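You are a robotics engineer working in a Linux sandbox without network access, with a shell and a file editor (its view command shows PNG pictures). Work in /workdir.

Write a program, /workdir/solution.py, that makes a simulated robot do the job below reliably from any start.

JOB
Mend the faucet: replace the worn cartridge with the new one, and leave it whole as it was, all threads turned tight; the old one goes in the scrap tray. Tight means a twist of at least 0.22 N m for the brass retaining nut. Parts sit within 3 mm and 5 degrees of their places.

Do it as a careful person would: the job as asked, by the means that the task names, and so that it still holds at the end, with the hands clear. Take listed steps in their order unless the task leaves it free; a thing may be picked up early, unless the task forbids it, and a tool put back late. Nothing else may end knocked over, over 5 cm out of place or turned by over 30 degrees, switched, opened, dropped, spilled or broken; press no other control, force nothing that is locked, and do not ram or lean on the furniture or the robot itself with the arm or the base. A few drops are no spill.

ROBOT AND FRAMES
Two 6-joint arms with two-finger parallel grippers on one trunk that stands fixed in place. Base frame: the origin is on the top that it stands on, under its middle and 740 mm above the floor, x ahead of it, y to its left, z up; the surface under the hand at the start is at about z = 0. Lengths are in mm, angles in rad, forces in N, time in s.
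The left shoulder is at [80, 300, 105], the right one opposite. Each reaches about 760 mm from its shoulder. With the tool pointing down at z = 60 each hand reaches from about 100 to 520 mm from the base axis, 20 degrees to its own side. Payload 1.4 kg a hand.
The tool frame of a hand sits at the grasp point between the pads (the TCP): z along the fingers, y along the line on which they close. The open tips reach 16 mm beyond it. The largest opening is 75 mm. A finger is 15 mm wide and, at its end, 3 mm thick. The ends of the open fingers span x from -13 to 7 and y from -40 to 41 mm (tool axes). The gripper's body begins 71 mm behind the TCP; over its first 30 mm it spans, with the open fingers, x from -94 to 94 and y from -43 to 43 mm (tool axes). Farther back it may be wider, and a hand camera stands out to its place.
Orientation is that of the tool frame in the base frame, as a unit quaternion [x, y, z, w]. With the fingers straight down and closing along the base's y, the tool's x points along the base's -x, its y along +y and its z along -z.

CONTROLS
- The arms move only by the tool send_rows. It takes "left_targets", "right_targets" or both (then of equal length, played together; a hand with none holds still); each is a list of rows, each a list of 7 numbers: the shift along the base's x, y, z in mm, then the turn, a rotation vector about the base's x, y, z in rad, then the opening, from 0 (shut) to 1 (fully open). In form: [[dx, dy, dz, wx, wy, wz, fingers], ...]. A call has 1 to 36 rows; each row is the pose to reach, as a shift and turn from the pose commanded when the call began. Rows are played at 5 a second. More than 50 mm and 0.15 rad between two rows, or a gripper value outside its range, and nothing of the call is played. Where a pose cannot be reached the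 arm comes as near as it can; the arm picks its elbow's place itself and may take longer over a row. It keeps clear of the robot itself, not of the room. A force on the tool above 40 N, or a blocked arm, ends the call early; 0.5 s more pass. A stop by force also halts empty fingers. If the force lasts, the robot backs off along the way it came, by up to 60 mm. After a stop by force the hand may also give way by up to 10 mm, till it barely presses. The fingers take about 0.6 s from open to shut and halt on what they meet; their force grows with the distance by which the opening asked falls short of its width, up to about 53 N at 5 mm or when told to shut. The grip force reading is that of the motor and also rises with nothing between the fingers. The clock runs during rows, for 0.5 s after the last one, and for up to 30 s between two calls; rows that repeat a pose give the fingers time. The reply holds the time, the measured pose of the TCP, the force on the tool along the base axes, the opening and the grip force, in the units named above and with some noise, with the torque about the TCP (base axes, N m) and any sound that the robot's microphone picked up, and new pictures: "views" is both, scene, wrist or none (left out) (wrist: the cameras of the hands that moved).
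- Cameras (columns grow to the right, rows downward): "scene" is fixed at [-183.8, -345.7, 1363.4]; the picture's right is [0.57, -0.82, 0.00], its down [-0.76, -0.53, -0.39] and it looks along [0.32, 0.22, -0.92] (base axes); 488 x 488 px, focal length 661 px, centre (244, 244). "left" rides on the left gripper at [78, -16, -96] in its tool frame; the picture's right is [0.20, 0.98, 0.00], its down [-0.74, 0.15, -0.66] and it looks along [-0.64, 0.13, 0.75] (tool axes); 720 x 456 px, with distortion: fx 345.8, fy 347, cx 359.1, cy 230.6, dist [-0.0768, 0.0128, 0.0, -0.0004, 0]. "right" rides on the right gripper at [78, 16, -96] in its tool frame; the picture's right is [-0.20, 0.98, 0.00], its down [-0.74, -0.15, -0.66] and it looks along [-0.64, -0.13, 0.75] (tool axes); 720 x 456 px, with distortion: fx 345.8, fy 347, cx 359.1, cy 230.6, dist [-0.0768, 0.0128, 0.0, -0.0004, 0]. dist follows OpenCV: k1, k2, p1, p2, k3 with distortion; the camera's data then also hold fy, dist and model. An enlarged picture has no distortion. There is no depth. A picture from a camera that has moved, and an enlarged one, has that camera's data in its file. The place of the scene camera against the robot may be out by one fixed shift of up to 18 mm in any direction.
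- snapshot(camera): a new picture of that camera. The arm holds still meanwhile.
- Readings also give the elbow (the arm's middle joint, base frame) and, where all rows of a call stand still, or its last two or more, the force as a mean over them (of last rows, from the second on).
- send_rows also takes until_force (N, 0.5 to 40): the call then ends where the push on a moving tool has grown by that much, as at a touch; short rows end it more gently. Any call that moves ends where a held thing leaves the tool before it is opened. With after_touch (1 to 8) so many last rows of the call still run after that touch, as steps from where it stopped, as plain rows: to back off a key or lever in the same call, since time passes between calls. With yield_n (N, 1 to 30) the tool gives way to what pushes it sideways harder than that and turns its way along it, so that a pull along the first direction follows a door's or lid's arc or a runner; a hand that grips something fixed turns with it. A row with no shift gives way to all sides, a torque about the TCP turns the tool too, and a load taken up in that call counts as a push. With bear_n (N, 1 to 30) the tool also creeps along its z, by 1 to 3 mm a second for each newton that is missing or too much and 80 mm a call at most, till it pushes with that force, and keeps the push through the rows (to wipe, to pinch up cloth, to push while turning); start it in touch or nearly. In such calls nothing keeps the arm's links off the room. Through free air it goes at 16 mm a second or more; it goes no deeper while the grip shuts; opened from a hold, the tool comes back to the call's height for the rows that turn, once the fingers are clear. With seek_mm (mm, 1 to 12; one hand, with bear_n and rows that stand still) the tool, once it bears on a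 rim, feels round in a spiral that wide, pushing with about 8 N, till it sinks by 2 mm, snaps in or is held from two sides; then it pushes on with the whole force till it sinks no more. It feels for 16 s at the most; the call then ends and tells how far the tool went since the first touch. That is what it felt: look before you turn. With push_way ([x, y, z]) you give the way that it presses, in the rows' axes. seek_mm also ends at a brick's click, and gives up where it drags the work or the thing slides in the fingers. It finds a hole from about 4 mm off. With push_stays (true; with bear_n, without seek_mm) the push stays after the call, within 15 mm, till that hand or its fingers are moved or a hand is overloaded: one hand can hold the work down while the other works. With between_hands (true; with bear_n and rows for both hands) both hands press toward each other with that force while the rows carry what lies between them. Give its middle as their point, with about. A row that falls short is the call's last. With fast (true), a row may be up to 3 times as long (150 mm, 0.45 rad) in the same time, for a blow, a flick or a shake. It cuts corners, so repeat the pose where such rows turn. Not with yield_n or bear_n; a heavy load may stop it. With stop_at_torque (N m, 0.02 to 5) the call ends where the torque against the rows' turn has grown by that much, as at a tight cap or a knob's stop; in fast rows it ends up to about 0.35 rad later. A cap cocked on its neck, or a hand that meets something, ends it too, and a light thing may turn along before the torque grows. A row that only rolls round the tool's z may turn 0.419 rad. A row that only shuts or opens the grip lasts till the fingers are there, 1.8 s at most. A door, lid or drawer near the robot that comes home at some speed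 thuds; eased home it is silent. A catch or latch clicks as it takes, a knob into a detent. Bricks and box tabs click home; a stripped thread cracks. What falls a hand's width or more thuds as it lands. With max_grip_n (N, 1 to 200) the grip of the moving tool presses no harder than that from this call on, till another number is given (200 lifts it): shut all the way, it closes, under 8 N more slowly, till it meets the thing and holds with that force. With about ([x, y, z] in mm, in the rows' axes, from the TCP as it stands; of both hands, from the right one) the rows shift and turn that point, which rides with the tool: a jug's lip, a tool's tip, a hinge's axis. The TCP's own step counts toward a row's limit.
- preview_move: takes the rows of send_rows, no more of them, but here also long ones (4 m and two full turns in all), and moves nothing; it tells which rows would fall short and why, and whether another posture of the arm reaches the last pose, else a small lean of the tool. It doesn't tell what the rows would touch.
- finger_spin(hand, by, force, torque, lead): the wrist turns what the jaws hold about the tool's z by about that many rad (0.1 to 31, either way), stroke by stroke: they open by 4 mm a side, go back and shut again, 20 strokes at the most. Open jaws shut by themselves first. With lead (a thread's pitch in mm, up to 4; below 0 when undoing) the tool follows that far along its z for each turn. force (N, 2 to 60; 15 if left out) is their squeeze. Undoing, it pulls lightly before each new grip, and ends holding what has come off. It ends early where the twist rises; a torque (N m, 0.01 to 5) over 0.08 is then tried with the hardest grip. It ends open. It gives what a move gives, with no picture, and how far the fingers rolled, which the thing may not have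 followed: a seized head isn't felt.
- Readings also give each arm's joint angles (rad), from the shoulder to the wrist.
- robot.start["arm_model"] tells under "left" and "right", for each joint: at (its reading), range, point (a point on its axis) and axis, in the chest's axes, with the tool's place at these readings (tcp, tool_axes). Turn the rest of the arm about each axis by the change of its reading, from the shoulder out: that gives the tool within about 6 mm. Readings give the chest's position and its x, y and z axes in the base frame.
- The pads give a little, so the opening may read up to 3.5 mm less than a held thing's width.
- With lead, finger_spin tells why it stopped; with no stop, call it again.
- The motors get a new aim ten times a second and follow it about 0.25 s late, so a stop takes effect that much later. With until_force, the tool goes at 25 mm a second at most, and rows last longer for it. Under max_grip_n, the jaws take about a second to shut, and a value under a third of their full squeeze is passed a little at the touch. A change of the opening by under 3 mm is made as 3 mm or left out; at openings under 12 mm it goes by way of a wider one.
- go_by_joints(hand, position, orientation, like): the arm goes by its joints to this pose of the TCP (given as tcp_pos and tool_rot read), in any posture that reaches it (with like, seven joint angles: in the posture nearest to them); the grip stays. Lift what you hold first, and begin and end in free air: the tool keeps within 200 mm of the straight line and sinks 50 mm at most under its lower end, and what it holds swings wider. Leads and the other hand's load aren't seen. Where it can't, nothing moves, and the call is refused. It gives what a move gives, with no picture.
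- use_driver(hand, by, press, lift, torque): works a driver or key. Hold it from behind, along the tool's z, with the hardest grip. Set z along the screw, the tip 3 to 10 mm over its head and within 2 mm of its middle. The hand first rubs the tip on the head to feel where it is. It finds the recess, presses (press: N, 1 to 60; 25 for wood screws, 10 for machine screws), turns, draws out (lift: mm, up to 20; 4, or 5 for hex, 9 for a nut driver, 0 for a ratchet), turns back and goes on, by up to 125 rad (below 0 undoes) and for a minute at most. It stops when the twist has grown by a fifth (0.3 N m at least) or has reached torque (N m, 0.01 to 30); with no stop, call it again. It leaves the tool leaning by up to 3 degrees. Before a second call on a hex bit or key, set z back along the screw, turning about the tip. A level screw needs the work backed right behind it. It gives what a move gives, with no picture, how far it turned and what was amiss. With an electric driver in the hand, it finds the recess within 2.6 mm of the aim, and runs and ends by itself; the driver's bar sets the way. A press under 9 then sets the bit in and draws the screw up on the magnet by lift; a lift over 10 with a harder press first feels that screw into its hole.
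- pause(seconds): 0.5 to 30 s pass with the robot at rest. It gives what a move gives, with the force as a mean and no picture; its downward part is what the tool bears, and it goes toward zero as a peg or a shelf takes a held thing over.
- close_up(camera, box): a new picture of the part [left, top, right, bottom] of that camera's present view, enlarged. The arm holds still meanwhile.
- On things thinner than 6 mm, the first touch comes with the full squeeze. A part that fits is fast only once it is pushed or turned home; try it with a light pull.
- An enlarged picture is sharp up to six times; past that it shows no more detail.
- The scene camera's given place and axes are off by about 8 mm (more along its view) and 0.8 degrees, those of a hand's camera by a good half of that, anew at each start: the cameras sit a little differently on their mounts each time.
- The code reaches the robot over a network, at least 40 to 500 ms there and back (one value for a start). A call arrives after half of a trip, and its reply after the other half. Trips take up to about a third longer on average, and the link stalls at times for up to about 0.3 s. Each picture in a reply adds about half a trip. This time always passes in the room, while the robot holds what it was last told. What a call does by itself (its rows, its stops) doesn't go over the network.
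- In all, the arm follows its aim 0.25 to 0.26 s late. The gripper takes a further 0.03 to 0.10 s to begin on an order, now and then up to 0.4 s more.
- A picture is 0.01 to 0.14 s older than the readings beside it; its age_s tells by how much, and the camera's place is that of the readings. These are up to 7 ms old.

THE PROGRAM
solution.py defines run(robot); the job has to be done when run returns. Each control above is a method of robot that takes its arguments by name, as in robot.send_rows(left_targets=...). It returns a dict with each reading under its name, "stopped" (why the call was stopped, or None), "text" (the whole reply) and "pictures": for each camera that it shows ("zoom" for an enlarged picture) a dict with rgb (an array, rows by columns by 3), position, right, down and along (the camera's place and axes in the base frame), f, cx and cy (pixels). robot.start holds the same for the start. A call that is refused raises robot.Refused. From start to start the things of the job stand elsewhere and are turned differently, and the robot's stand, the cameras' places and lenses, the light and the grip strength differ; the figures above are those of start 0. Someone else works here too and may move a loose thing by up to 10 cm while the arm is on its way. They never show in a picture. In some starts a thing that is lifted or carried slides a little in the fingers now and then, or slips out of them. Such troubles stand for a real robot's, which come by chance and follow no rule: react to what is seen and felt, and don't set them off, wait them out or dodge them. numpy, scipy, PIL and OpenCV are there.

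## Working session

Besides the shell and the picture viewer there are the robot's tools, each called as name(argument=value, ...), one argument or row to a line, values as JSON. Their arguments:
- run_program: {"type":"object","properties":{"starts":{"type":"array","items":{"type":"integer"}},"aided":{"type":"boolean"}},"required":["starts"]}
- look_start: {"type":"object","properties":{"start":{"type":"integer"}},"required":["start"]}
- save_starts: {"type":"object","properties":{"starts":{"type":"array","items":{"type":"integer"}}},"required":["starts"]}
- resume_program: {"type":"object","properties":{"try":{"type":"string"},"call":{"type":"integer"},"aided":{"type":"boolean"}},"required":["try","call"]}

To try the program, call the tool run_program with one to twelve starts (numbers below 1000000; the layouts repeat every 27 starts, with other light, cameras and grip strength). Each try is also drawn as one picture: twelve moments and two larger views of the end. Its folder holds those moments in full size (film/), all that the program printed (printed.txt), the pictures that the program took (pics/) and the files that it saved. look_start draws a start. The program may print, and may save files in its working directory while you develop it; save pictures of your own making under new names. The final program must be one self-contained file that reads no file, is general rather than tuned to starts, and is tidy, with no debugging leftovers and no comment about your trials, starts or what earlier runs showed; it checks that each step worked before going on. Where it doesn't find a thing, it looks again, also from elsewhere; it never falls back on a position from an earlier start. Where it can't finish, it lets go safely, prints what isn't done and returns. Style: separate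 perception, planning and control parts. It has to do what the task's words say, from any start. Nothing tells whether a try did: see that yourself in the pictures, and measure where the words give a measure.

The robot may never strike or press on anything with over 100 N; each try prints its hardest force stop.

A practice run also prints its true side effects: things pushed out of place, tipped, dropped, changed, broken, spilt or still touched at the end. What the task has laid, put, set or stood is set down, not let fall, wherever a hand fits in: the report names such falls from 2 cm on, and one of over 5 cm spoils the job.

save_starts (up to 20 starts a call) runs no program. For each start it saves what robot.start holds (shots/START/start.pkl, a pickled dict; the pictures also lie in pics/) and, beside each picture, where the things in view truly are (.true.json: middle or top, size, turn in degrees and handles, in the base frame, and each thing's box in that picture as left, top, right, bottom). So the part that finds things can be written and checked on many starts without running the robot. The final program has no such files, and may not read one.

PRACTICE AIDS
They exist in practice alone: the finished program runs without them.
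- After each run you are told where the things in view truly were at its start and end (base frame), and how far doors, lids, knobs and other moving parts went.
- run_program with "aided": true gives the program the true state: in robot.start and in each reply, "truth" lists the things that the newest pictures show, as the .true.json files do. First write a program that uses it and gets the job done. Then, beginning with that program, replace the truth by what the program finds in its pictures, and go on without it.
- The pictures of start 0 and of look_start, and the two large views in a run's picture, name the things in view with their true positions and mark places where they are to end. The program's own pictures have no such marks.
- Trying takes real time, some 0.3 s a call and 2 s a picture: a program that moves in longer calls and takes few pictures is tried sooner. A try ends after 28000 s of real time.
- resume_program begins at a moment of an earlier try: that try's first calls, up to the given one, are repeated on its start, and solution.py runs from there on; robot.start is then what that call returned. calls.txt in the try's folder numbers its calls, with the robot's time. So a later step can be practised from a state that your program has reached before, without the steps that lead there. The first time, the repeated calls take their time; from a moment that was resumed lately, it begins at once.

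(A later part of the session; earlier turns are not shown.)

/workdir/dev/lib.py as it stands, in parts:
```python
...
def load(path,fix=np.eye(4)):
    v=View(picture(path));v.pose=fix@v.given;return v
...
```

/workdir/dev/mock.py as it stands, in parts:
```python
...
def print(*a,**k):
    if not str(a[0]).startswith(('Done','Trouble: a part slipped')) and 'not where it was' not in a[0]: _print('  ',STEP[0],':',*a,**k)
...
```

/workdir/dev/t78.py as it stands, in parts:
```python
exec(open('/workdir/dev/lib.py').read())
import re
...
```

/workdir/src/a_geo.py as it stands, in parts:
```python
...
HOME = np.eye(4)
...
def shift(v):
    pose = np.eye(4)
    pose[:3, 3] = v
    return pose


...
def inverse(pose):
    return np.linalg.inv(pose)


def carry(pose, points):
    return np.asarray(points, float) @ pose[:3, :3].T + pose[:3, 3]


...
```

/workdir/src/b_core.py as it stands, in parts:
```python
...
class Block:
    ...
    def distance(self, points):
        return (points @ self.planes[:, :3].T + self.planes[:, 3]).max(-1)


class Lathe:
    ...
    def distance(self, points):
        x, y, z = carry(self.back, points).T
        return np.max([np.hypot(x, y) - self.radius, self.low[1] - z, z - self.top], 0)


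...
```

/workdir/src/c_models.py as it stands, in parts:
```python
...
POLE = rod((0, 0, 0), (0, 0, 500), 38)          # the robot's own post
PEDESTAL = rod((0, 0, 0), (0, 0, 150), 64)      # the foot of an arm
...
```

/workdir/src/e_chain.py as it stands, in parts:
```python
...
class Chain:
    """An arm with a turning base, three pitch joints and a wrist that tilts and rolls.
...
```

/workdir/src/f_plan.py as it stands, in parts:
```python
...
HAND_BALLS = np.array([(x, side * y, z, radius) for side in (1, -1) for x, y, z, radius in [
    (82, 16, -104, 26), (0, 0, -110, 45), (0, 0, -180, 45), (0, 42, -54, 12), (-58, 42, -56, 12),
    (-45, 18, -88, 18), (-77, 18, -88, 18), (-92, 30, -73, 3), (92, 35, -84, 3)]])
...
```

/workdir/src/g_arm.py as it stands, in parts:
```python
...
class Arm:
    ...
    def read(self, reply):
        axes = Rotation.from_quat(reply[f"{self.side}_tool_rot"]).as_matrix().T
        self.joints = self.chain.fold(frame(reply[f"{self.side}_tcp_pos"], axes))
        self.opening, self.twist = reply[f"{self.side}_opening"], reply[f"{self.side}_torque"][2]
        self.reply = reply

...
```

```bash
cd /workdir; cat src/f_plan.py; echo; cat src/g_arm.py
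```

```text
PAD = np.array([0.0, 0.0, 10.0])     # where the pads take hold, in the tool frame
HAND_BALLS = np.array([(x, side * y, z, radius) for side in (1, -1) for x, y, z, radius in [
    (82, 16, -104, 26), (0, 0, -110, 45), (0, 0, -180, 45), (0, 42, -54, 12), (-58, 42, -56, 12),
    (-45, 18, -88, 18), (-77, 18, -88, 18), (-92, 30, -73, 3), (92, 35, -84, 3)]])
FINGER_POINTS = [(x, y, z) for xs, y, z in [((-7, 7), 3, 15), ((-17, 7), 5, 2), ((-28, -10, 7), 8, -12),
                                            ((-42, -17, 7), 15, -28), ((-56, -25, 7), 22, -45)] for x in xs]
TRAVEL_HEIGHT = 215
# From where the left arm looks the table over: its azimuth, and how the hand is turned from that, in degrees.
STATIONS = [(60, -90), *((azimuth, 90) for azimuth in range(60, -61, -20)), (-60, 110), (-55, -90)]
WORK_DEPTH = 450    # farther ahead than this, the hand comes near what stands behind the work
SLACKS = 0, 9, 17   # mm by which the hand's generous balls are shrunk: as a rule, and where nothing else will do
PLAY = 28           # mm by which the fingers open wider than a part


class Grip:
    """A way to hold a part: the pads' pose in the part's frame, the width between them,
    and by how much that may turn out otherwise."""

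    def __init__(self, pads, width, leeway=2.5):
        self.tool, self.width, self.leeway = pads @ shift(-PAD), width, leeway


def upright_grips(part, leans=(0, 4, 8, 12, 16, 20, 25, 30, 35, 40)):
    return [Grip(hand_pose(Z * (part.tips + 5 * np.cos(lean) + 7.5 * np.sin(lean)), facing, lean), part.width)
            for lean in np.multiply(leans, DEG) for facing in part.facings]


def tipping_grips(part):
    """Grips on a lying cartridge's neck that also suit it standing."""
    return [Grip(hand_pose(Z * 127.5, facing, -54 * DEG), part.width) for facing in ALL_ROUND]


def waist_grips(part):
    """Grips from the side or from beneath, for a part that has fallen over."""
    height, width = part.waist
    return [Grip(hand_pose(Z * height, facing, sign * lean), width)
            for lean in np.arange(60, 151, 15) * DEG for sign in (1, -1) for facing in ALL_ROUND]


def rough_grips(part):
    """Grips from above on a part, however it lies. They serve to shift it to a roomier place."""
    points, grips = carry(part.pose, np.vstack([solid.edges(1000 * X)[:, :3] for solid in part.solids])), []
    holds = [(Z * part.waist[0], 56), *part.handles]
    for (hold, widest), facing, lean in itertools.product(holds, ALL_ROUND, (0, 0.25, 0.5)):
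        pads = hand_pose(carry(part.pose, hold), facing, lean)
        pads[2, 3] = max(pads[2, 3], points[:, 2].min() + 7)
        x, y, _ = np.abs(carry(inverse(pads), points)).T
        if (width := 2 * y[x < 14].max()) < widest:
            grips.append(Grip(inverse(part.pose) @ pads, width, width - 10))
    return grips


def obstacles_for(world, part=None):
    robot = [([POLE], HOME)] + [([PEDESTAL], shift(chain.base)) for chain in world.chains]
    tray = [] if world.tray is None else [(TRAY, world.tray)]
    return robot + tray + [([NOZZLE], world.faucet.pose)] + world.bodies(without=[part])


def clearance(tool, obstacles, slack=0):
    """The gap between the hand, without its fingertips, and the table or an obstacle."""
    centres = carry(tool, HAND_BALLS[:, :3])
    gaps = [centres[:, 2]]
    for solids, pose in obstacles:
        local = carry(inverse(pose), centres)
        gaps += [solid.distance(local) for solid in solids]
    return (np.min(gaps, 0) - np.maximum(HAND_BALLS[:, 3] - slack, 0)).min()


def finger_clearance(tool, opening, obstacles):
    """The gap between the open fingers and an obstacle."""
    points = carry(tool, [(x, side * (opening / 2 + y), z) for side in (1, -1) for x, y, z in FINGER_POINTS])
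    return min(solid.distance(carry(inverse(pose), points)).min() for solids, pose in obstacles for solid in solids)


def is_roomy(tool, obstacles):
    """Whether the wide open hand is well clear of everything, and can swing round beside the robot's post."""
    return (np.hypot(*carry(tool, -100 * Z)[:2]) > 160 and clearance(tool, obstacles) > 25
            and finger_clearance(tool, 75, obstacles) > 25)


def overreach(tool):
    """How far the hand stands out beyond the depth of the work."""
    return max(np.max(carry(tool, HAND_BALLS[:, :3])[:, 0] + HAND_BALLS[:, 3]) - WORK_DEPTH, 0)


def strain(chain, tool, obstacles, slack=0):
    """How awkward it is to go straight up from this pose; infinite where it cannot be done."""
    tools, lean = [tool, raised(tool, 30)], np.arccos(np.clip(-tool[2, 2], -1, 1))
    if lean > 1 or abs(tool[2, 1]) > 0.2 or (margin := min(map(chain.margin, tools))) < 0.06:
        return np.inf
    if (gap := min(clearance(each, obstacles, slack) for each in tools)) < 5:
        return np.inf
    return (0.5 * lean + 0.1 * abs(chain.joints_for(tool)[5]) + 2 * max(0.12 - margin, 0)
            + 0.01 * max(25 - gap, 0) + 0.01 * overreach(tool))


def finger_room(part, grip, obstacles):
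    """How wide the fingers open to take a part, and the gap that this leaves them to it and to its neighbours."""
    ways = []
    for play in (PLAY, 18, 11):
        opening = min(grip.width + play, 75)
        ways.append((opening, min(finger_clearance(part.pose @ grip.tool, opening, obstacles), play / 2 - 2)))
        if ways[-1][1] > 5 or isinstance(part.carrier, Faucet):
            break
    return best_of(ways)


def taking_strain(world, chain, part, grip, slack):
    """The strain of taking a part where it is, where the open fingers need room too."""
    tool, obstacles = part.pose @ grip.tool, obstacles_for(world, part)
    cost = strain(chain, tool, obstacles, slack)
    if part.carrier is world.table and np.isfinite(cost):
        cost += 0.08 * max(6 - finger_room(part, grip, obstacles)[1], 0)
    return cost


def free_places(world, chain, part, rest):
    """Poses of the part on bare table near the arm; the roomy ones, and those handy for its next use, first."""
    x, y = GRID[..., 0], np.abs(GRID[..., 1])
    free = ~world.table.taken & (x < WORK_DEPTH)
    for other in world.parts:
        if other.carrier is world.table and other is not part:
            for solid in other.solids:
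                free &= np.linalg.norm((GRID - carry(other.pose, solid.middle))[..., :2], axis=2) > 36
    room = CELL * cv2.distanceTransform(np.pad(free, 1).astype(np.uint8), cv2.DIST_L2, 5)[1:-1, 1:-1]
    _, patches = cv2.connectedComponents((room > 12).astype(np.uint8))
    ahead = (np.abs(GRID - chain.base - 220 * X) < (100, 130, 1)).all(-1)
    out = np.linalg.norm(GRID - chain.base, axis=2)
    usable = np.isin(patches, patches[ahead & (room > 12)]) & (room > 30) & (out > 170) & (out < 390)
    usable &= np.hypot(x, y) > 210
    use = place(world.tray if part is world.worn else world.faucet.pose)
    user = min((each.base for each in world.chains), key=lambda base: np.linalg.norm(base - use))
    score = np.minimum(room, 60) - 0.15 * np.abs(np.linalg.norm(GRID - user, axis=2) - 250)
    score -= 0.1 * np.maximum(y - 420, 0) + 0.2 * np.maximum(np.abs(x - 260) - 70, 0)
    score[~usable] = -np.inf
    poses = []
    while len(poses) < 100 and np.isfinite(score.max()):
        spot = GRID[np.unravel_index(score.argmax(), score.shape)]
        score[np.linalg.norm(GRID - spot, axis=2) < 40] = -np.inf
        for pose in turns_of(shift(spot), ALL_ROUND):
            cells = (carry(pose @ rest, [solid.middle for solid in part.solids]) - GRID[0, 0])[:, :2] / CELL
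            if sample(room, cells[None]).min() > 26:
                poses.append(pose @ rest)
    return poses


class Move:
    """An arm takes a part by a grip, to bring it to a goal or, without one, to the other hand."""

    def __init__(self, cost, chain, grip, goal=None):
        self.cost, self.chain, self.grip, self.goal = cost, chain, grip, goal


def takes_of(world, part, grips, slack):
    """The ways for either arm to take a part by one of the grips, the easiest first.
    A grip like one that has failed comes late, and is left out once it has failed twice."""
    takes = []
    for grip in grips:
        failures = sum(are_alike(part.pose @ grip.tool, tool) for tool in part.tried)
        if failures < 2:
            takes += [Move(taking_strain(world, chain, part, grip, slack) + failures, chain, grip)
                      for chain in world.chains]
    return sorted((take for take in takes if np.isfinite(take.cost)), key=lambda take: take.cost)


def easiest_move(world, part, takes, goals_of):
    """The easiest move from one of the takes to one of `goals_of(chain)`, or None."""
    obstacles, best, goals = obstacles_for(world, part), Move(np.inf, None, None), {}
    for take in takes:
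        if take.cost >= best.cost:
            break
        if take.chain not in goals:
            goals[take.chain] = goals_of(take.chain)
        for rank, goal in enumerate(goals[take.chain]):
            cost = take.cost + strain(take.chain, goal @ take.grip.tool, obstacles) + 0.001 * rank
            if cost < best.cost:
                best = Move(cost, take.chain, take.grip, goal)
    return best if best.chain else None


def plan_move(world, part, goals):
    """The next move with a part: to one of the goals if that can be done, else to a better place or stance.
    None if the part is out of reach."""
    obstacles, upright = obstacles_for(world, part), upright_grips(part)

    def suits(chain, grip, pose):
        return np.isfinite(strain(chain, pose @ grip.tool, obstacles))

    def standing(chain):
        places = free_places(world, chain, part, part.rest)
        onward = [(each, grip) for each in world.chains for grip in upright
                  if any(suits(each, grip, goal) for goal in goals)]
        return [pose for pose in places if not onward or any(suits(*way, pose) for way in onward)]

    def lying(chain):
        places = free_places(world, chain, part, shift(17 * Z) @ turn(Y * np.pi / 2) @ shift(-110 * Z))
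        return [pose for pose in places if any(suits(chain, grip, pose) and chain.margin(pose @ grip.tool) > 0.25
                                               for grip in tipping_grips(part))]

    def as_it_is(chain):
        return free_places(world, chain, part, shift(22 * Z - part.bulk) @ part.pose)

    options = [(upright, lambda chain: goals), (upright, standing)] if tilt_of(part.pose) < 1.2 else []
    if isinstance(part, Cartridge):
        options += [(tipping_grips(part), standing), (waist_grips(part), lying)]
    for slack in SLACKS:
        for grips, goals_of in options:
            if move := easiest_move(world, part, takes_of(world, part, grips, slack), goals_of):
                return move
        takes = takes_of(world, part, waist_grips(part), slack)
        takes.sort(key=lambda take: take.cost - 0.1 * min(taking_over(part, take.grip.tool)[0], 8))
        for take in takes[:12]:
            if plan_hand_over(world, part, take.grip.tool, take.chain):
                return take
        if slack and (move := easiest_move(world, part, takes_of(world, part, rough_grips(part), slack), as_it_is)):
            return move
    return None


def taking_over(part, held):
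    """The widest gap that a hand can keep from one that holds a part, and the grips from the top that keep it."""
    shut, opened = ([(fingers(part.waist[1] + play), held)] for play in (0, PLAY))

    def gap(grip):
        centres = [carry(tool, HAND_BALLS[:, :3]) for tool in (held, grip.tool)]
        bodies = np.linalg.norm(centres[0][:, None] - centres[1], axis=2) - HAND_BALLS[:, 3] - HAND_BALLS[:, 3:]
        return min(finger_clearance(grip.tool, grip.width + PLAY, shut),
                   finger_clearance(grip.tool, grip.width, shut + opened), bodies.min() / 5)

    grips = upright_grips(part, leans=[0])
    gaps = np.array([gap(grip) for grip in grips])
    return gaps.max(), list(itertools.compress(grips, gaps > min(gaps.max() - 1, 8)))


def plan_hand_over(world, part, held, giver):
    """Where an arm whose tool is at `held` on a part holds it up, and the other arm's grip; or None."""
    taker = next(chain for chain in world.chains if chain is not giver)
    obstacles, grips, best, way = obstacles_for(world, part), taking_over(part, held)[1], 0.12, None

    def ease(chain, tool):
        margin = min(chain.margin(tool), chain.margin(tool @ shift(-90 * Z)))
        return min(margin, clearance(tool, obstacles) / 100) if margin > best else margin

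    spots = itertools.product((240, 310), (-60, 0, 60), (280,))
    for spot, swing, slope, roll in itertools.product(spots, (60, 90, 120), (30, 60, 75, 90, 120), ALL_ROUND):
        pose = turn(Z * np.sign(taker.base[1]) * swing * DEG) @ turn(Y * slope * DEG) @ turn(Z * roll)
        pose = shift(spot) @ pose @ shift(-part.solids[0].middle)
        giving = ease(giver, pose @ held)
        for grip in grips if giving > best else ():
            if (both := min(giving, ease(taker, pose @ grip.tool))) > best:
                best, way = both, (pose, grip)
    return way


def turning_pose(part, facing):
    """The hand straight above a part on the faucet, to turn it."""
    return hand_pose(carry(part.pose, Z * (part.tips + 5.5)), facing) @ shift(-PAD)


def turning_range(chain, part, obstacles):
    """The widest range of facings through which the hand can turn a part on the faucet."""
    facings = chain.outward(part.middle) + np.arange(-105, 106, 5) * DEG
    tight = [clearance(turning_pose(part, facing), obstacles) < 12 for facing in facings]
    blocked = [-1, *np.flatnonzero(tight), len(facings)]
    widest = np.argmax(np.diff(blocked))
    if blocked[widest + 1] - blocked[widest] < 15:
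        raise Trouble(f"there is no room to turn the {part.name}")
    return facings[blocked[widest] + 1], facings[blocked[widest + 1] - 1]


def way_up(pose):
    """Poses from this one straight up into the free air above everything."""
    rise = max(TRAVEL_HEIGHT - pose[2, 3], 0)
    return [raised(pose, lift) for lift in np.linspace(0, rise, int(np.ceil(rise / 35)) + 1)]


def way_across(chain, *ends):
    """Poses to pass between two poses in the free air, so that the hand neither sinks nor meets the robot's post."""
    def way(*poses):
        joints = [chain.joints_for(chain.within_reach(pose)) for pose in poses]
        return [chain.pose_at(each) for each in np.linspace(*joints, 8)]

    outer, corners = np.sign(chain.base[1]), []
    if min(clearance(pose, [([POLE], HOME)]) for pose in way(*ends)) < 10:
        corners = [turn(Z * max(-outer * chain.outward(place(end)) - 0.8, 0) * outer, chain.base) @ end for end in ends]
    low = [way_up(pose)[-1] for pose in way(*corners or ends)[1:-1] if pose[2, 3] < TRAVEL_HEIGHT - 6]
    return corners[:1] + low + corners[1:]


def viewpoints(world, chain, eye, point, stations):
    """Two poses from which a camera at `eye` on the hand sees a point from different sides.
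    They are aimed at the point, or else taken from the stations."""
    obstacles, poses = obstacles_for(world), [station.tool for station in stations if station.shows(point)]
    tangent, hand = heading(chain.outward(point) - np.pi / 2), [*fingers(75), HOUSING]
    for facing, lean, out, rise in itertools.product(ALL_ROUND, (0, -0.2, -0.4), (0, 0.25, 0.5), (60, 85, 130, 190)):
        pose = turn(tangent * out) @ hand_pose(0, facing, lean)
        back = carry(pose, eye)
        pose = shift(point + back * rise / back[2]) @ pose
        if 130 < pose[2, 3] < 250 and chain.margin(pose) > 0.05 and is_roomy(pose, obstacles):
            poses.append(pose)

    def cost(pose):
        around, back = point + 15 * np.array([X + Z, Y + Z, Z - X, Z - Y]), unit(carry(pose, eye) - point)
        askance = 1 - back @ unit(pose[:3, :3] @ eye)
        return (hidden_by([*obstacles, (hand, pose)], around, carry(pose, eye)).mean() + 3 * abs(back[2] - 0.8)
                + 4 * askance + 0.01 * overreach(pose))

    if not poses:
        return []
    costs = np.array([cost(pose) for pose in poses])
    first = poses[costs.argmin()]
    apart = [min(np.linalg.norm(turn_between(carry(pose, eye) - point, carry(first, eye) - point)), 1)
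             for pose in poses]
    return [first, poses[np.argmin(costs - 2 * np.array(apart))]]


def overview_pose(chain, azimuth, out, swivel):
    """The hand high up with its camera looking down on the table beside it."""
    return hand_pose(chain.base + out * heading(azimuth) + 225 * Z, azimuth + swivel, -25 * DEG)



# ============================================================================
# Control
# ============================================================================

class Stopped(Trouble):
    """The robot ended a move early."""


class Dropped(Trouble):
    """A held part left the fingers."""


class Arm:
    """One arm with its gripper and its camera.

    Its joints are soft and have friction, so each is aimed a little past where it is wanted.
    """

    FRICTION = np.array([4.8, 6, 9.5, 10, 7.5, 7.3]) * 1e-3     # rad by which a moving joint trails its aim,
    FRICTION_PER_MM = np.array([0, 0.021, 0, 0, 0, 0]) * 1e-3   # and more for each mm that the arm reaches out
    STIFFNESS = np.array([80, 80, 90, 10, 10, 8]) * 1e3     # N mm per rad
    SAG = np.array([0, 2.8, 2.8, 0, 0, 0]) * 1e-3               # rad by which a joint rests past its aim, as a rule

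    def __init__(self, robot, side):
        self.robot, self.side, self.sense = robot, side, 1 if side == "left" else -1
        start = robot.start
        self.chain = Chain(start["arm_model"][side], frame(start["chest position"], start["chest axes"]))
        self.read(start)
        self.camera = HandCamera(self.chain, start["pictures"][side], self.pose)
        self.aim, self.aim_known, self.sag = self.joints, False, self.SAG
        self.fingers, self.held_width, self.pivot = 1.0, 0.0, PAD
        self.heard, self.retired, self.stations = "", False, []

    def read(self, reply):
        axes = Rotation.from_quat(reply[f"{self.side}_tool_rot"]).as_matrix().T
        self.joints = self.chain.fold(frame(reply[f"{self.side}_tcp_pos"], axes))
        self.opening, self.twist = reply[f"{self.side}_opening"], reply[f"{self.side}_torque"][2]
        self.reply = reply

    @property
    def pose(self):
        return self.chain.pose_at(self.joints)

    def friction(self, pose):
        return self.FRICTION + self.FRICTION_PER_MM * np.linalg.norm((place(pose) - self.chain.base)[:2])

    def miss(self, pose):
        """The way from where the pivot is to where it would be at this pose."""
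        return carry(pose, self.pivot) - carry(self.pose, self.pivot)

    def rows_to(self, first, last, stride, swing):
        """Aims from one to the other that lie no farther apart than a row may."""
        for count in range(1, 200):
            aims = np.linspace(first, last, count + 1)
            poses = [self.chain.unfold(aim)[2] for aim in aims]
            if all(np.all(gaps_between(a, b) <= (stride, swing)) for a, b in zip(poses, poses[1:])):
                return list(aims[1:])
        raise Trouble("a move is out of reach")

    def play(self, aims, stride=46, **options):
        """Send joint aims as rows."""
        swing = 0.42 if options.get("fast") else 0.14
        aims = np.clip(aims, self.chain.limits[:, 0] + 0.004, self.chain.limits[:, 1] - 0.004)
        aims = [aim for a, b in zip([self.aim, *aims], aims) for aim in self.rows_to(a, b, stride, swing)]
        for first in range(0, len(aims), 36):
            batch, origin = aims[first:first + 36], self.chain.unfold(self.aim)[2]
            rows = [[*difference(self.chain.unfold(aim)[2], origin).tolist(), self.fingers] for aim in batch]
            self.read(self.robot.send_rows(**{f"{self.side}_targets": rows}, views="none", **options))
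            self.heard += "".join(line for line in self.reply["text"].splitlines() if line.startswith("heard"))
            self.aim, self.retired = batch[-1], False
            stopped = self.reply["stopped"] or "out of reach" in self.reply["text"] and "a pose is out of reach"
            if stopped:
                self.aim, self.aim_known = self.joints, False
            if self.held_width and (self.opening < 4 or "left the tool" in str(stopped)):
                self.held_width = 0.0
                raise Dropped("a part slipped from the fingers")
            if stopped:
                raise Stopped(stopped)

    def follow(self, poses, push=0.0, **options):
        """Lead the tool through the poses, while it pushes upward with `push` newtons."""
        aims, last, lead = [], self.joints, None
        for pose in poses:
            joints = self.chain.joints_for(self.chain.within_reach(pose, self.pivot))
            give = push * self.chain.jacobian(joints, carry(pose, self.pivot))[2] / self.STIFFNESS
            lead = np.clip(give / 1.5e-3, -1, 1) if lead is None else lead
            lead, last = np.clip(lead + (joints - last) / 1.5e-3, -1, 1), joints
            aims.append(joints - self.sag + give + lead * self.friction(pose))
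        self.play(aims + aims[-1:], **options)

    def slide(self, pose, step=6.0, push=0.0):
        """Move in a straight line, by `step` mm a row."""
        start = self.pose
        way, angle = gaps_between(pose, start)
        count = int(max(way / step, angle / 0.1)) + 1
        self.follow([blend(start, pose, (k + 1) / count) for k in range(count)], push)

    def settle(self, pose):
        """Come to rest right at a pose close by: a dying tremble takes the friction out."""
        joints = self.chain.joints_for(self.chain.within_reach(pose, self.pivot))
        way = np.where(joints > self.joints, 1, -1) * self.friction(pose)
        self.play([joints - self.sag + size * way for size in np.repeat([1.6, -1.4, 1.2, -1, 0.8, -0.5, 0], 2)[:-1]])
        slope, miss = self.chain.jacobian(joints, carry(pose, self.pivot))[:3], self.miss(pose)
        if np.linalg.norm(miss) < 5:
            self.sag = np.clip(self.sag - 0.7 * np.linalg.pinv(slope) @ np.clip(miss, -3, 3), -0.008, 0.008)
        else:
            self.sag = (self.sag + self.SAG) / 2

    def travel(self, pose):
        """Go to a pose by way of the free air above everything."""
        if not self.aim_known:
            self.follow(way_up(self.pose))
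            self.renew_aim()
        up, down, self.sag = way_up(self.pose), way_up(pose)[::-1], (self.sag + self.SAG) / 2
        self.follow(up[1:] + way_across(self.chain, up[-1], down[0]) + down, stride=32 if self.held_width else 46)

    def renew_aim(self):
        """After a stop the robot's aim is only roughly known: give it one outright."""
        aim = np.clip(self.aim, self.chain.limits[:, 0] + 0.05, self.chain.limits[:, 1] - 0.05)
        pose = self.chain.unfold(aim)[2]
        with suppress(self.robot.Refused):
            self.read(self.robot.go_by_joints(hand=self.side, position=place(pose).tolist(),
                                              orientation=Rotation.from_matrix(pose[:3, :3]).as_quat().tolist(),
                                              like=self.reply[f"{self.side}_joint angles"]))
            self.aim, self.aim_known = aim, True

    def retire(self):
        """Wait out of the other arm's way. A stop of that arm resets this one's aim too."""
        if not self.retired:
            self.travel(hand_pose(self.chain.base + 240 * heading(0.5 * self.sense) + TRAVEL_HEIGHT * Z,
                                  0.5 * self.sense))
            self.retired, self.aim_known = True, False

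    def roll(self, angle):
        """Turn the wrist's aim by a small angle, counterclockwise seen from above. Returns whether it could."""
        aim = self.aim + np.eye(6)[5] * angle * self.chain.axes[5, 2]
        if abs(aim[5]) > self.chain.limits[5, 1]:
            return False
        self.play([aim])
        return True

    def relax(self):
        self.play([self.joints - self.sag])

    def open_to(self, opening):
        """Set the opening that the next move goes to."""
        self.fingers, self.held_width, self.pivot = min(opening / 75, 1.0), 0.0, PAD

    def release(self, opening):
        self.relax()
        self.open_to(opening)
        self.play([self.aim])

    def back_off(self):
        """Open the fingers and draw them back along their length."""
        self.release(self.opening + PLAY)
        self.slide(self.pose @ shift(-90 * Z), step=12)

    def shut(self, width, leeway=2.5):
        """Shut the fingers. Returns whether they hold something of this width."""
        self.fingers = 0.0
        self.play([self.aim])
        self.held_width = self.opening if abs(self.opening - width) < leeway else 0.0
        return self.held_width > 0

    def look(self, point=None, radius=55):
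        """Take a wide picture, and a close one round the point."""
        picture = self.robot.snapshot(camera=self.side)["pictures"][self.side]
        sight = Sight(self.camera, picture, self.opening, loaded=self.held_width > 0)
        self.joints, view = sight.joints, sight.views[0]
        if point is not None and sight.shows(point):
            half = radius * view.pixels_per_mm(point)
            box = np.clip([view.project(point) - half, view.project(point) + half], 0, view.size)
            reply = self.robot.close_up(camera=self.side, box=box.ravel().tolist())
            sight.pictures.append(View(reply["pictures"]["zoom"]))
        return sight

    def scan(self):
        """Sights of all the table round the arm. The first ones are kept, and calibrate the camera."""
        if not self.stations:
            self.slide(hand_pose(self.chain.base + (270, 0, 170), 0), step=40)
        sights = []
        for azimuth, swivel in self.sense * np.array(STATIONS) * DEG:
            self.travel(overview_pose(self.chain, azimuth, 240, swivel))
            sights.append(self.look())
        if not self.stations:
            self.camera.calibrate(sights)
            self.stations = sights
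        return sights

    def overview(self, point):
        """A sight of the table that shows the point clear of the fingers."""
        out = np.clip(np.linalg.norm((point - self.chain.base)[:2]) + 70, 220, 400)
        azimuth = self.chain.outward(point) + self.sense * 40 / out
        self.travel(overview_pose(self.chain, azimuth, out, self.sense * np.pi / 2))
        return self.look()
```

```bash
cd /workdir; sed -n 1,300p src/h_job.py
```

```text
# ----------------------------------------------------------------------------
# Handling parts
# ----------------------------------------------------------------------------

class Jammed(Trouble):
    """A part does not go all the way onto the faucet."""


class Handler:
    """Takes, carries, fits and turns parts with one arm, checking each move by sight and feel."""

    HOVER = 50      # mm short of a grip from where the hand looks first

    def __init__(self, arm, world):
        self.arm, self.world = arm, world
        self.source = None      # where the held part was picked up

    def look_at(self, part):
        return self.world.see(part, self.arm.look(part.middle))

    def expect(self, part):
        """Look at a part that is in no hand. If it is not where it was thought to be, it counts as lost."""
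        if part.carrier is self.world.faucet and part.lift:
            part.seat(self.world.faucet, *self.gauge(part))
        elif not self.look_at(part):
            self.world.lose(part)
            raise Trouble(f"the {part.name} is not where it was")

    def meet_faucet(self):
        """Look at the faucet from several sides, to learn where the hand truly is."""
        seen = 0
        for roll in (0, 1.3, -1.3):
            top = place(raised(self.world.faucet.steady, 222))
            facing = self.arm.chain.outward(top) + roll
            pose = self.arm.chain.within_reach(hand_pose(top - 15 * heading(facing), facing))
            if self.arm.chain.margin(pose) > 0 and clearance(pose, obstacles_for(self.world)) > 25:
                self.arm.travel(pose)
                seen += self.world.see_faucet(self.arm.look(), rough=True)
        if not seen:
            self.world.faucet.lost = True
            raise Trouble("the faucet is not to be seen from close by")

    def suspects(self, part):
        """Points where a lost part may be, each with the sights from now and from the start that suggest it.
        The arm goes on from station to station as they are asked for."""
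        arm, world = self.arm, self.world
        top = part.bulk_at(raised(world.faucet.pose, 12))
        if world.is_on_faucet(part.bulk):
            yield top, ()
        for station in sorted(arm.stations, key=lambda each: np.linalg.norm(each.middle - part.bulk)):
            arm.travel(station.tool)
            sights = arm.look(), station
            yield from ((point, sights) for point in world.suspects(part, *sights)[:4])
        yield top, ()

    def inspect(self, part, point):
        """Look at a point from two sides for a lost part: (pose, share of outline found)."""
        arm, world, sights = self.arm, self.world, []
        for pose in viewpoints(world, arm.chain, place(arm.camera.mount), point, arm.stations):
            arm.travel(pose)
            sights.append(arm.look(point, 75))
            if world.is_on_faucet(point):
                world.see_faucet(sights[-1])
        return world.identify(part, sights, point) if sights else (None, 0.0)

    def search(self, part):
        """Look for a lost part all round the arm: (pose, share of outline found)."""
        fits, inspected = [(None, 0.0)], []
        self.arm.open_to(75)
        for point, sights in self.suspects(part):
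            if all(np.linalg.norm(point - each) > 22 for each in inspected):
                inspected.append(point)
                pose, share = self.inspect(part, point)
                if sights and share:
                    share += self.world.novelty(part, pose, *sights)
                fits.append((pose, share))
                if share >= World.CLEAR:
                    break
        return best_of(fits)

    def look_for_tray(self):
        """Find the tray anew. Returns how far it is from where it was."""
        before = self.world.tray
        tray = None if before is None else find_tray([self.arm.overview(place(before))])
        tray = find_tray(self.arm.scan()) if tray is None else tray
        if tray is None:
            raise Trouble("the scrap tray is not to be seen")
        self.world.tray = tray
        return place(tray) - place(tray if before is None else before)

    def reach_for(self, part, tool, back=Z):
        """Bring the open fingers round a part, against the direction `back`.
        `tool()` gives their pose from the part as it is seen."""
        arm = self.arm
        arm.follow([shift(back * gap) @ tool() for gap in np.linspace(self.HOVER, 0, 7)[[0, 0, 1, 2, 3, 4, 5, 6]]])
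        self.look_at(part)
        for tolerance in (1.3, 1.8, 2.5, 4):
            if np.linalg.norm(arm.miss(tool())) < tolerance:
                return
            arm.settle(tool())
        raise Trouble(f"the fingers do not get to the {part.name}")

    def grasp(self, part, grip, back=Z):
        self.reach_for(part, lambda: part.pose @ grip.tool, back)
        if not self.arm.shut(grip.width, grip.leeway):
            raise Trouble(f"the fingers missed the {part.name}")

    def hold(self, part):
        """Note that the part now goes with the hand."""
        part.put(self.arm, part.pose)
        self.arm.pivot = place(part.local @ inverse(part.rest))

    def pick(self, part, grip):
        """Pick a part up. Returns False, having done nothing, if a look shows that this needs a new plan."""
        before = part.middle
        part.tried.append(part.pose @ grip.tool)
        self.arm.open_to(finger_room(part, grip, obstacles_for(self.world, part))[0])
        self.arm.travel(raised(part.pose @ grip.tool, self.HOVER))
        self.expect(part)
        cost = taking_strain(self.world, self.arm.chain, part, grip, SLACKS[-1] + 2)
        if np.linalg.norm(part.middle - before) > 25 or np.isinf(cost):
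            return False
        try:
            self.grasp(part, grip)
        except Trouble:
            part.miss()
            raise
        part.tried, part.missed = [], []
        self.lift_off(part)
        return True

    def lift_off(self, part):
        """Draw a gripped part straight up, harder while it sticks."""
        arm, start, before = self.arm, self.arm.pose, (part.carrier, part.local)
        lift = part.gates[0] - part.lift if part.carrier is self.world.faucet else 40
        self.source = part.pose
        self.hold(part)
        for pull in (0, 8, 16, 24, 32):
            with suppress(Stopped):
                arm.slide(raised(start, lift + 4), push=pull)
            if arm.pose[2, 3] - start[2, 3] > lift - 5:
                return
        part.carrier, part.local = before
        raise Trouble(f"the {part.name} does not come off")

    def take_over(self, part, giver):
        """Take a part that has fallen over from the other hand, by its top."""
        arm, leaver, self.source = self.arm, self.arm, None
        if not (way := plan_hand_over(self.world, part, inverse(part.local), giver.arm.chain)):
            raise Trouble(f"the {part.name} cannot be handed over")
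        pose, grip = way
        giver.arm.travel(pose @ inverse(part.local) @ shift(-90 * Z))
        giver.look_at(part)
        giver.arm.slide(pose @ inverse(part.local), step=15)
        arm.open_to(grip.width + PLAY)
        try:
            arm.travel(part.pose @ grip.tool @ shift(-90 * Z))
            arm.slide(part.pose @ grip.tool @ shift(-self.HOVER * Z), step=12)
            if not self.look_at(part):
                raise Trouble(f"the {part.name} is not to be seen in the other hand")
            self.grasp(part, grip, back=part.pose[:3, 2])
            self.hold(part)
            leaver = giver.arm
        finally:
            leaver.back_off()
            leaver.retire()

    def set_down(self, part, goal):
        """Lower the held part till it is felt to stand, and let go of it."""
        arm = self.arm
        arm.travel(raised(goal @ inverse(part.local), 35))
        self.look_at(part)
        tool = goal @ inverse(part.local)
        for lift in range(5, -30, -6):
            arm.slide(raised(tool, lift), step=6 if lift > 0 else 3)
            if arm.pose[2, 3] - tool[2, 3] - lift > 3:
                break
        else:
            raise Trouble(f"the {part.name} finds nothing to stand on")
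        part.put(self.world.table, shift(-arm.miss(tool)) @ goal)
        arm.release(arm.opening + PLAY)
        arm.slide(raised(arm.pose, self.HOVER), step=12)
        self.expect(part)

    def park(self, part):
        """Set the held part down on bare table, or else back where it came from."""
        obstacles = obstacles_for(self.world, part)
        goals = free_places(self.world, self.arm.chain, part, part.rest)
        costs = [strain(self.arm.chain, goal @ inverse(part.local), obstacles) + 0.001 * rank
                 for rank, goal in enumerate(goals)]
        if np.isfinite(min(costs, default=np.inf)):
            self.set_down(part, goals[np.argmin(costs)])
        elif self.source is not None:
            self.set_down(part, self.source)
        else:
            raise Trouble(f"there is no room for the {part.name}")

    def line_up(self, part, yaw, lift, tolerance, nudge):
        """Bring the held part over its seat. Returns the tool's pose with the part right in the seat."""
        arm, world = self.arm, self.world
        for tries_left in range(4, -1, -1):
            top = carry(world.faucet.pose, Z * 120)
            sight = arm.look((top + part.middle) / 2, 40 + np.linalg.norm(top - part.middle) / 2)
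            if not (world.see_faucet(sight) and world.see(part, sight)):
                raise Trouble(f"the {part.name} is not to be seen over the faucet")
            seated = shift(nudge) @ world.faucet.pose @ turn(Z * yaw) @ inverse(part.local)
            wanted = arm.chain.within_reach(raised(seated, lift), arm.pivot)
            miss = np.linalg.norm(arm.miss(wanted)[:2])
            askew = gaps_between(arm.pose, wanted)[1]
            if (miss < tolerance and askew < 0.03) or not tries_left:
                return seated
            if miss > 6 or askew > 0.08:
                arm.slide(wanted)
            arm.settle(wanted)

    def fit(self, part, yaw):
        """Lower the held part onto the faucet as far as it goes by itself. Returns its lift and yaw there."""
        arm, faucet = self.arm, self.world.faucet
        arm.travel(raised(faucet.pose @ turn(Z * yaw) @ inverse(part.local), part.gates[0] + 8))
        arm.heard, stage, lifts = "", 0, [*part.gates, part.landing - 1.5]
        nudges = [size * heading(facing_of(arm.pose) + angle * DEG)
                  for size, angle in ((0, 0), (0, 0), (1.3, 0), (1.3, 180), (1.3, 90), (1.3, 270))]
        while nudges:
            last = stage == len(part.gates) - 1
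            seated = self.line_up(part, yaw, lifts[stage], 0.7 if last else 1.5, nudges[0])
            arm.slide(raised(seated, lifts[stage + 1]), step=4)
            local = inverse(faucet.pose) @ part.pose
            if local[2, 3] > lifts[stage + 1] + 5:
                nudges.pop(0)
                arm.slide(raised(seated, lifts[stage]))
            elif last:
                return local[2, 3], yaw_of(local)
            else:
                stage += 1
        raise Jammed(f"the {part.name} does not go onto the faucet")

    def leave_on_faucet(self, part, lift=0.0, yaw=0.0):
        part.seat(self.world.faucet, lift, yaw)
        self.arm.release(part.width + PLAY)

    def press_home(self, part):
        arm = self.arm
        for push in (12, 20, 28, 36, 46):
            if "snap" in arm.heard:
                break
            with suppress(Stopped):
                arm.follow([arm.pose] * 2, -push, stride=10)
        if "snap" not in arm.heard:
            raise Trouble(f"the {part.name} does not snap home")

    def gauge(self, part):
        """Measure how a part sits on the faucet."""
        sight = self.arm.look(part.middle, 45)
        if not self.world.see_faucet(sight):
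            self.world.faucet.lost = True
            raise Trouble("the faucet is not where it was")
        return self.world.gauge(part, sight)

    def check_seat(self, part, facings):
        """Measure from several sides that a part is right down: from one side alone, a lean can hide a lift."""
        lifts = []
        for facing in facings:
            self.arm.travel(raised(turning_pose(part, facing), self.HOVER / 2))
            lifts.append(self.gauge(part)[0])
        if np.mean(lifts) > 2:
            part.seat(self.world.faucet, part.landing)
            raise Trouble(f"the {part.name} is not down in its seat")
        part.seat(self.world.faucet)

    def stand_by(self, part):
        """Put the open fingers round a part on the faucet. Returns the facings that they can turn between."""
        arm, faucet = self.arm, self.world.faucet
        ends = turning_range(arm.chain, part, obstacles_for(self.world, part))
        arm.open_to(part.width + 18)
        arm.travel(raised(turning_pose(part, np.mean(ends)), self.HOVER))
        part.seat(faucet, *self.gauge(part))
        self.reach_for(part, lambda: turning_pose(part, np.mean(ends)))
        return ends

    def swing(self, part, facing, step=0.35, **options):
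        """Turn the hand about the part's axis till it faces this way."""
        outward = self.arm.chain.outward(part.middle)
        start = outward + wrap(facing_of(self.arm.pose) - outward)
        facings = np.linspace(start, facing, int(abs(facing - start) / step) + 2)[1:]
        self.arm.follow([turning_pose(part, each) for each in facings], fast=step > 0.14, **options)

    def stroke(self, part, first, last, pitch=0.0, **options):
        """Grip a part on the faucet as near facing `first` as it allows, and turn it to facing `last`.
        Returns whether a rise of the twist ended that early. The fingers stay shut."""
        arm, faucet, sense = self.arm, self.world.faucet, np.sign(last - first)
        first += sense * np.min(sense * (yaw_of(part.pose) + part.facings - first) % (2 * np.pi))
        self.swing(part, first)
        if not arm.shut(part.width):
            raise Trouble(f"the fingers missed the {part.name}")
        before = facing_of(arm.pose)
        try:
            self.swing(part, last, **options)
            return False
```

```bash
cd /workdir; sed -n 300,580p src/h_job.py
```

```text
            return False
        except Stopped:
            return True
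        finally:
            angle = (last - first) / 2 + wrap(facing_of(arm.pose) - before - (last - first) / 2)
            part.seat(faucet, max(part.lift + pitch * angle / (2 * np.pi), 0), yaw_of(part.local) + angle)

    def is_loose(self, part):
        """Whether the gripped part follows a light pull."""
        start = self.arm.pose
        self.arm.slide(raised(start, 10), step=4)
        rise = self.arm.pose[2, 3] - start[2, 3]
        if rise > 6:
            part.seat(self.world.faucet, part.lift + rise, yaw_of(part.local))
        return rise > 6

    def wind(self, step, twist):
        """Turn on in small steps till the part resists with this twist. Returns whether it did."""
        arm = self.arm
        for _ in range(12):
            if not arm.roll(step):
                break
            if -np.sign(step) * arm.twist >= twist:
                return True
        return False

    def let_go(self):
        """Put down whatever is held and open the fingers. Such a part is to be looked for afresh."""
        for part in self.world.parts:
            if part.carrier is self.arm:
                if self.arm.held_width:
                    self.park(part)
                part.put(None, part.pose)
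        if not self.arm.fingers:
            self.arm.release(self.arm.opening + PLAY)


# ============================================================================
# The job
# ============================================================================

class Job:
    """The steps of the repair. Each can be begun again from whatever state a mishap leaves."""

    PITCH = 1.5     # mm that the nut moves in a turn
    TIGHT = 0.6     # N m, well above what is asked for
    MOST_STROKES = 32
    MOST_MOVES = 8
    MOST_TRIES = 7

    def __init__(self, robot):
        self.arms = [Arm(robot, "right"), Arm(robot, "left")]
        self.world = World([arm.chain for arm in self.arms])
        self.hands = [Handler(arm, self.world) for arm in self.arms]

    def hands_near(self, point):
        return sorted(self.hands, key=lambda hand: np.linalg.norm(hand.arm.chain.base - point))

    def hand_at(self, point):
        """The handler of the arm nearest to the point, once the other arm is out of its way."""
        hand, other = self.hands_near(point)
        other.arm.retire()
        return hand

    def survey(self):
        sights = []
        for arm in sorted(self.arms, key=lambda each: each.retired):
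            sights += arm.scan()
            arm.retire()
        self.world.spot_faucet(sights)
        for arm in self.arms[::-1]:
            self.hand_at(arm.chain.base).meet_faucet()
        self.world.map_table(sights)

    def find(self, part):
        """Search for a part if it is lost. Returns whether its place is known."""
        fits = []
        for hand in self.hands_near(part.middle):
            if not part.carrier:
                fits.append(self.hand_at(hand.arm.chain.base).search(part))
                pose, share = best_of(fits)
                if share >= (World.CLEAR if len(fits) < len(self.hands) else World.SURE):
                    self.world.found(part, pose)
        return part.carrier is not None

    def require(self, part):
        if not self.find(part):
            raise Trouble(f"the {part.name} is not to be found")

    def advance(self, part, goals=()):
        """Make one move with a part. If that leaves it in a hand on the way to one of the goals,
        returns the hand and the goal's number."""
        if not (move := plan_move(self.world, part, goals)):
            self.world.lose(part)
            raise Trouble(f"the {part.name} is out of reach")
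        hand, other = self.hands_near(move.chain.base)
        other.arm.retire()
        if not hand.pick(part, move.grip):
            return None
        for number, goal in enumerate(goals):
            if goal is move.goal:
                return hand, number
        if move.goal is None:
            other.take_over(part, hand)
            other.park(part)
        else:
            hand.set_down(part, move.goal)
        return None

    def fetch(self, part, goals):
        """Get a part into a hand that can bring it to one of the goals: (hand, number of the goal)."""
        self.require(part)
        for _ in range(self.MOST_MOVES):
            if held := self.advance(part, goals):
                return held
        raise Trouble(f"the {part.name} cannot be brought to its place")

    def put_aside(self, part):
        """See to it that a part stands upright, off the faucet."""
        self.require(part)
        for _ in range(self.MOST_MOVES):
            if tilt_of(part.pose) < 0.5 and not self.world.is_on_faucet(part.bulk):
                return
            self.advance(part)
        raise Trouble(f"the {part.name} cannot be put aside")

    def put_on(self, part, yaws):
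        """Fetch a part and lower it onto the faucet: (the hand that still holds it, its lift, its yaw)."""
        hand, number = self.fetch(part, turns_of(self.world.faucet.pose, yaws))
        return hand, *hand.fit(part, yaws[number])

    def lay_on(self, part):
        """See to it that a part sits on the faucet, however it is turned. Returns the hand to turn it with."""
        self.require(part)
        if part.carrier is not self.world.faucet:
            hand, lift, yaw = self.put_on(part, ALL_ROUND)
            hand.leave_on_faucet(part, lift, yaw)
        return self.hand_at(part.middle)

    def unscrew_nut(self):
        nut = self.world.nut
        self.require(nut)
        if nut.carrier is not self.world.faucet:
            return self.put_aside(nut)
        hand = self.hand_at(nut.middle)
        low, high = hand.stand_by(nut)
        for _ in range(self.MOST_STROKES):
            careful = dict(step=0.13, stop_at_torque=0.35) if nut.lift > nut.landing - 2 else {}
            caught = hand.stroke(nut, low, high, self.PITCH, **careful)
            if (caught or nut.lift > nut.landing - 1) and hand.is_loose(nut):
                hand.lift_off(nut)
                return hand.park(nut)
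            hand.arm.release(nut.width + 18)
        raise Trouble("the nut does not come loose")

    def take_out_worn_cartridge(self):
        """Should it get lost on its way, the repair goes on and it is seen to at the end."""
        if self.find(self.world.worn) and not self.world.is_in_tray(self.world.worn.bulk):
            self.scrap_worn_cartridge()

    def scrap_worn_cartridge(self):
        world, worn = self.world, self.world.worn
        if world.tray is None:
            self.hand_at(self.arms[1].chain.base).look_for_tray()
        goals = turns_of(raised(world.tray, 4) @ worn.rest, ALL_ROUND)
        hand, number = self.fetch(worn, goals)
        goal = goals[number]
        for _ in range(3):
            way = hand.look_for_tray()
            goal = shift(way) @ goal
            if np.linalg.norm(way) < 35:
                break
        hand.set_down(worn, goal)

    def check_tray(self):
        world, worn = self.world, self.world.worn
        self.require(worn)
        if not world.is_in_tray(worn.bulk):
            self.scrap_worn_cartridge()
        hand = self.hand_at(place(world.tray))
        hand.look_for_tray()
        hand.expect(worn)
        if not world.is_in_tray(worn.bulk):
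            raise Trouble("the worn cartridge is not in the tray")

    def put_in_new_cartridge(self):
        """Lower the cartridge in, and turn it under a light push till its pins drop into their holes."""
        new = self.world.new
        hand = self.lay_on(new)
        low, high = hand.stand_by(new)
        for _ in range(6):
            hand.stroke(new, low, high, step=0.1, push=-5, stop_at_torque=0.2)
            new.seat(self.world.faucet, hand.gauge(new)[0], yaw_of(new.local))
            if new.lift < 2 and hand.wind(0.02, 0.2):
                hand.arm.relax()
                hand.arm.roll(-4 * DEG)     # to the middle of its play, where the lever fits on its stem
                hand.arm.release(new.width + PLAY)
                return hand.check_seat(new, np.linspace(high, low, 3))
            hand.arm.release(new.width + 18)
        raise Trouble("the new cartridge does not drop into its seat")

    def screw_nut_on(self):
        """Should the nut jam, the next try begins with the cartridge under it."""
        new = self.world.new
        if new.lift:
            self.unscrew_nut()
            self.put_in_new_cartridge()
        try:
            self.tighten(self.world.nut)
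        except Jammed:
            new.seat(self.world.faucet, new.landing)
            raise

    def tighten(self, nut):
        hand = self.lay_on(nut)
        low, high = hand.stand_by(nut)
        for _ in range(self.MOST_STROKES):
            caught = hand.stroke(nut, high, low, self.PITCH, step=0.13, push=-3, stop_at_torque=0.3)
            tight = caught and hand.wind(-0.03, self.TIGHT)
            hand.arm.release(nut.width + 18)
            if tight:
                nut.seat(self.world.faucet, *hand.gauge(nut))
                if nut.lift > 2:
                    raise Jammed("the nut is tight before it is home")
                return
        raise Trouble("the nut does not get tight")

    def snap_on(self, part):
        hand = self.put_on(part, [0.0])[0]
        hand.press_home(part)
        hand.leave_on_faucet(part)
        hand.arm.slide(raised(hand.arm.pose, 30), step=12)
        lift, yaw = hand.gauge(part)
        if lift > 2.5 or abs(yaw) > 4 * DEG:
            raise Trouble(f"the {part.name} does not sit right")

    def attempt(self, step):
        """Do a step. Whatever ends it early, begin it again with empty hands."""
        for tries_left in reversed(range(self.MOST_TRIES)):
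            try:
                for hand in self.hands:
                    hand.let_go()
                if self.world.faucet.lost:
                    self.survey()
                return step()
            except Exception as trouble:
                print(f"Trouble: {trouble}.")
                if not tries_left:
                    raise

    def steps(self):
        world = self.world
        return [("stand the new cartridge up", lambda: self.put_aside(world.new)),
                ("take the lever off", lambda: self.put_aside(world.lever)),
                ("take the dome off", lambda: self.put_aside(world.dome)),
                ("unscrew the nut", self.unscrew_nut),
                ("take the worn cartridge out", self.take_out_worn_cartridge),
                ("put the new cartridge in", self.put_in_new_cartridge),
                ("screw the nut on tight", self.screw_nut_on),
                ("put the dome on", lambda: self.snap_on(world.dome)),
                ("put the lever on", lambda: self.snap_on(world.lever)),
                ("see the worn cartridge in the tray", self.check_tray)]


def run(robot):
    job = Job(robot)
    steps = job.steps()
    try:
        while steps:
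            job.attempt(steps[0][1])
            print(f"Done: {steps.pop(0)[0]}.")
    except Exception as trouble:
        print(f"Stopped: {trouble}. Not done: {', '.join(name for name, _ in steps)}.")
    for hand in sorted(job.hands, key=lambda each: each.arm.retired):
        for action in (hand.let_go, hand.arm.retire):
            with suppress(Exception):
                action()
```

```bash
cd /workdir; cat > dev/t79.py <<'EOF'
exec(open('/workdir/dev/lib.py').read())
import re, collections
out,model=pickle.load(open('/workdir/runs/039_start0/x4.pkl','rb'))
ch={s:Chain(model[s],shift([0,0,105])) for s in ('left','right')}
print(len(out))
def parts(t):
    centres=carry(t,HAND_BALLS[:,:3]);res=[]
    for s,p in [(PEDESTAL,shift(ch['right'].base)),(PEDESTAL,shift(ch['left'].base)),(POLE,HOME)]:
        g=s.distance(carry(inverse(p),centres))-HAND_BALLS[:,3];res.append((g.min(),g.argmin()))
    return res
cnt=collections.Counter()
for side,p,f,l,poses,t in out:
    cnt[side,re.sub(r'[-\d.]+','#',t)[:200]]+=1
for k,v in cnt.most_common(25): print(v,k)
EOF
python3 dev/t79.py
```

```text
706
363 ('right', 'every row is in reach')
71 ('right', "right hand would fall short: row #, #, #, #, #, # (row #: the arm would meet the robot's body; short by # mm and # rad; no clear posture reaches the last pose from here; it does with the tool turned b")
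48 ('right', 'no way')
24 ('right', "right hand would fall short: row #, #, #, #, #, #, # (row #: the arm would meet the robot's body; short by # mm and # rad; no clear posture reaches the last pose from here; it does with the tool turne")
22 ('left', 'every row is in reach')
20 ('right', "right hand would fall short: row #, #, #, #, # (row #: the arm would meet the robot's body; short by # mm and # rad; no clear posture reaches the last pose from here; it does with the tool turned by [")
18 ('right', "right hand would fall short: row #, # (row #: the arm would meet the robot's body; short by # mm and # rad; no clear posture reaches the last pose from here; it does with the tool turned by [#, #, #] ")
16 ('right', "right hand would fall short: row #, #, # (row #: the arm would meet the robot's body; short by # mm and # rad; no clear posture reaches the last pose from here; it does with the tool turned by [#, #, ")
12 ('right', "right hand would fall short: row #, #, #, #, #, #, #, # (row #: the arm would meet the robot's body; short by # mm and # rad; no clear posture reaches the last pose from here; it does with the tool tu")
12 ('right', "right hand would fall short: row # (row #: the arm would meet the robot's body; short by # mm and # rad; no clear posture reaches the last pose from here; it does with the tool turned by [#, #, #] rad")
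10 ('right', "right hand would fall short: row #, #, #, # (row #: the arm would meet the robot's body; short by # mm and # rad; no clear posture reaches the last pose from here; it does with the tool turned by [#, ")
10 ('right', 'right hand would fall short: row #, #, #, #, #, #, #, #, #, #, #, # (row #: joint # at its end (# is at the shoulder); short by # mm and # rad; another posture of the arm reaches the last pose)')
8 ('right', "right hand would fall short: row #, #, #, #, #, #, # (row #: the arm would meet the robot's body; short by # mm and # rad; no clear posture reaches the last pose from here)")
8 ('right', "right hand would fall short: row #, #, #, #, #, #, #, # (row #: the arm would meet the robot's body; short by # mm and # rad; no clear posture reaches the last pose from here)")
8 ('right', "right hand would fall short: row #, #, #, #, #, # (row #: the arm would meet the robot's body; short by # mm and # rad; no clear posture reaches the last pose from here)")
6 ('right', "right hand would fall short: row #, #, #, #, #, # (row #: the arm would meet the robot's body; short by # mm and # rad; another posture of the arm reaches the last pose)")
4 ('right', 'right hand would fall short: row #, #, #, #, #, #, #, #, # (row #: joint # at its end (# is at the shoulder); short by # mm and # rad; no clear posture reaches the last pose from here; it does with th')
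4 ('right', 'right hand would fall short: row # (row #: joint # at its end (# is at the shoulder); short by # mm and # rad; another posture of the arm reaches the last pose)')
3 ('right', "right hand would fall short: row #, #, #, # (row #: the arm would meet the robot's body; short by # mm and # rad; another posture of the arm reaches the last pose)")
3 ('right', "right hand would fall short: row #, #, #, #, # (row #: the arm would meet the robot's body; short by # mm and # rad; another posture of the arm reaches the last pose)")
3 ('left', 'left hand would fall short: row # (row #: joint # at its end (# is at the shoulder); short by # mm and # rad; another posture of the arm reaches the last pose)')
2 ('right', "right hand would fall short: row #, #, #, #, #, #, #, #, # (row #: the arm would meet the robot's body; short by # mm and # rad; no clear posture reaches the last pose from here; it does with the tool")
2 ('right', "right hand would fall short: row #, #, #, #, #, #, #, # (row #: the arm would meet the robot's body; short by # mm and # rad; another posture of the arm reaches the last pose)")
2 ('right', 'right hand would fall short: row #, #, #, #, #, #, #, # (row #: joint # at its end (# is at the shoulder); short by # mm and # rad; no clear posture reaches the last pose from here; it does with the t')
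2 ('right', "right hand would fall short: row #, #, #, #, #, #, # (row #: the arm would meet the robot's body; short by # mm and # rad; another posture of the arm reaches the last pose)")
```

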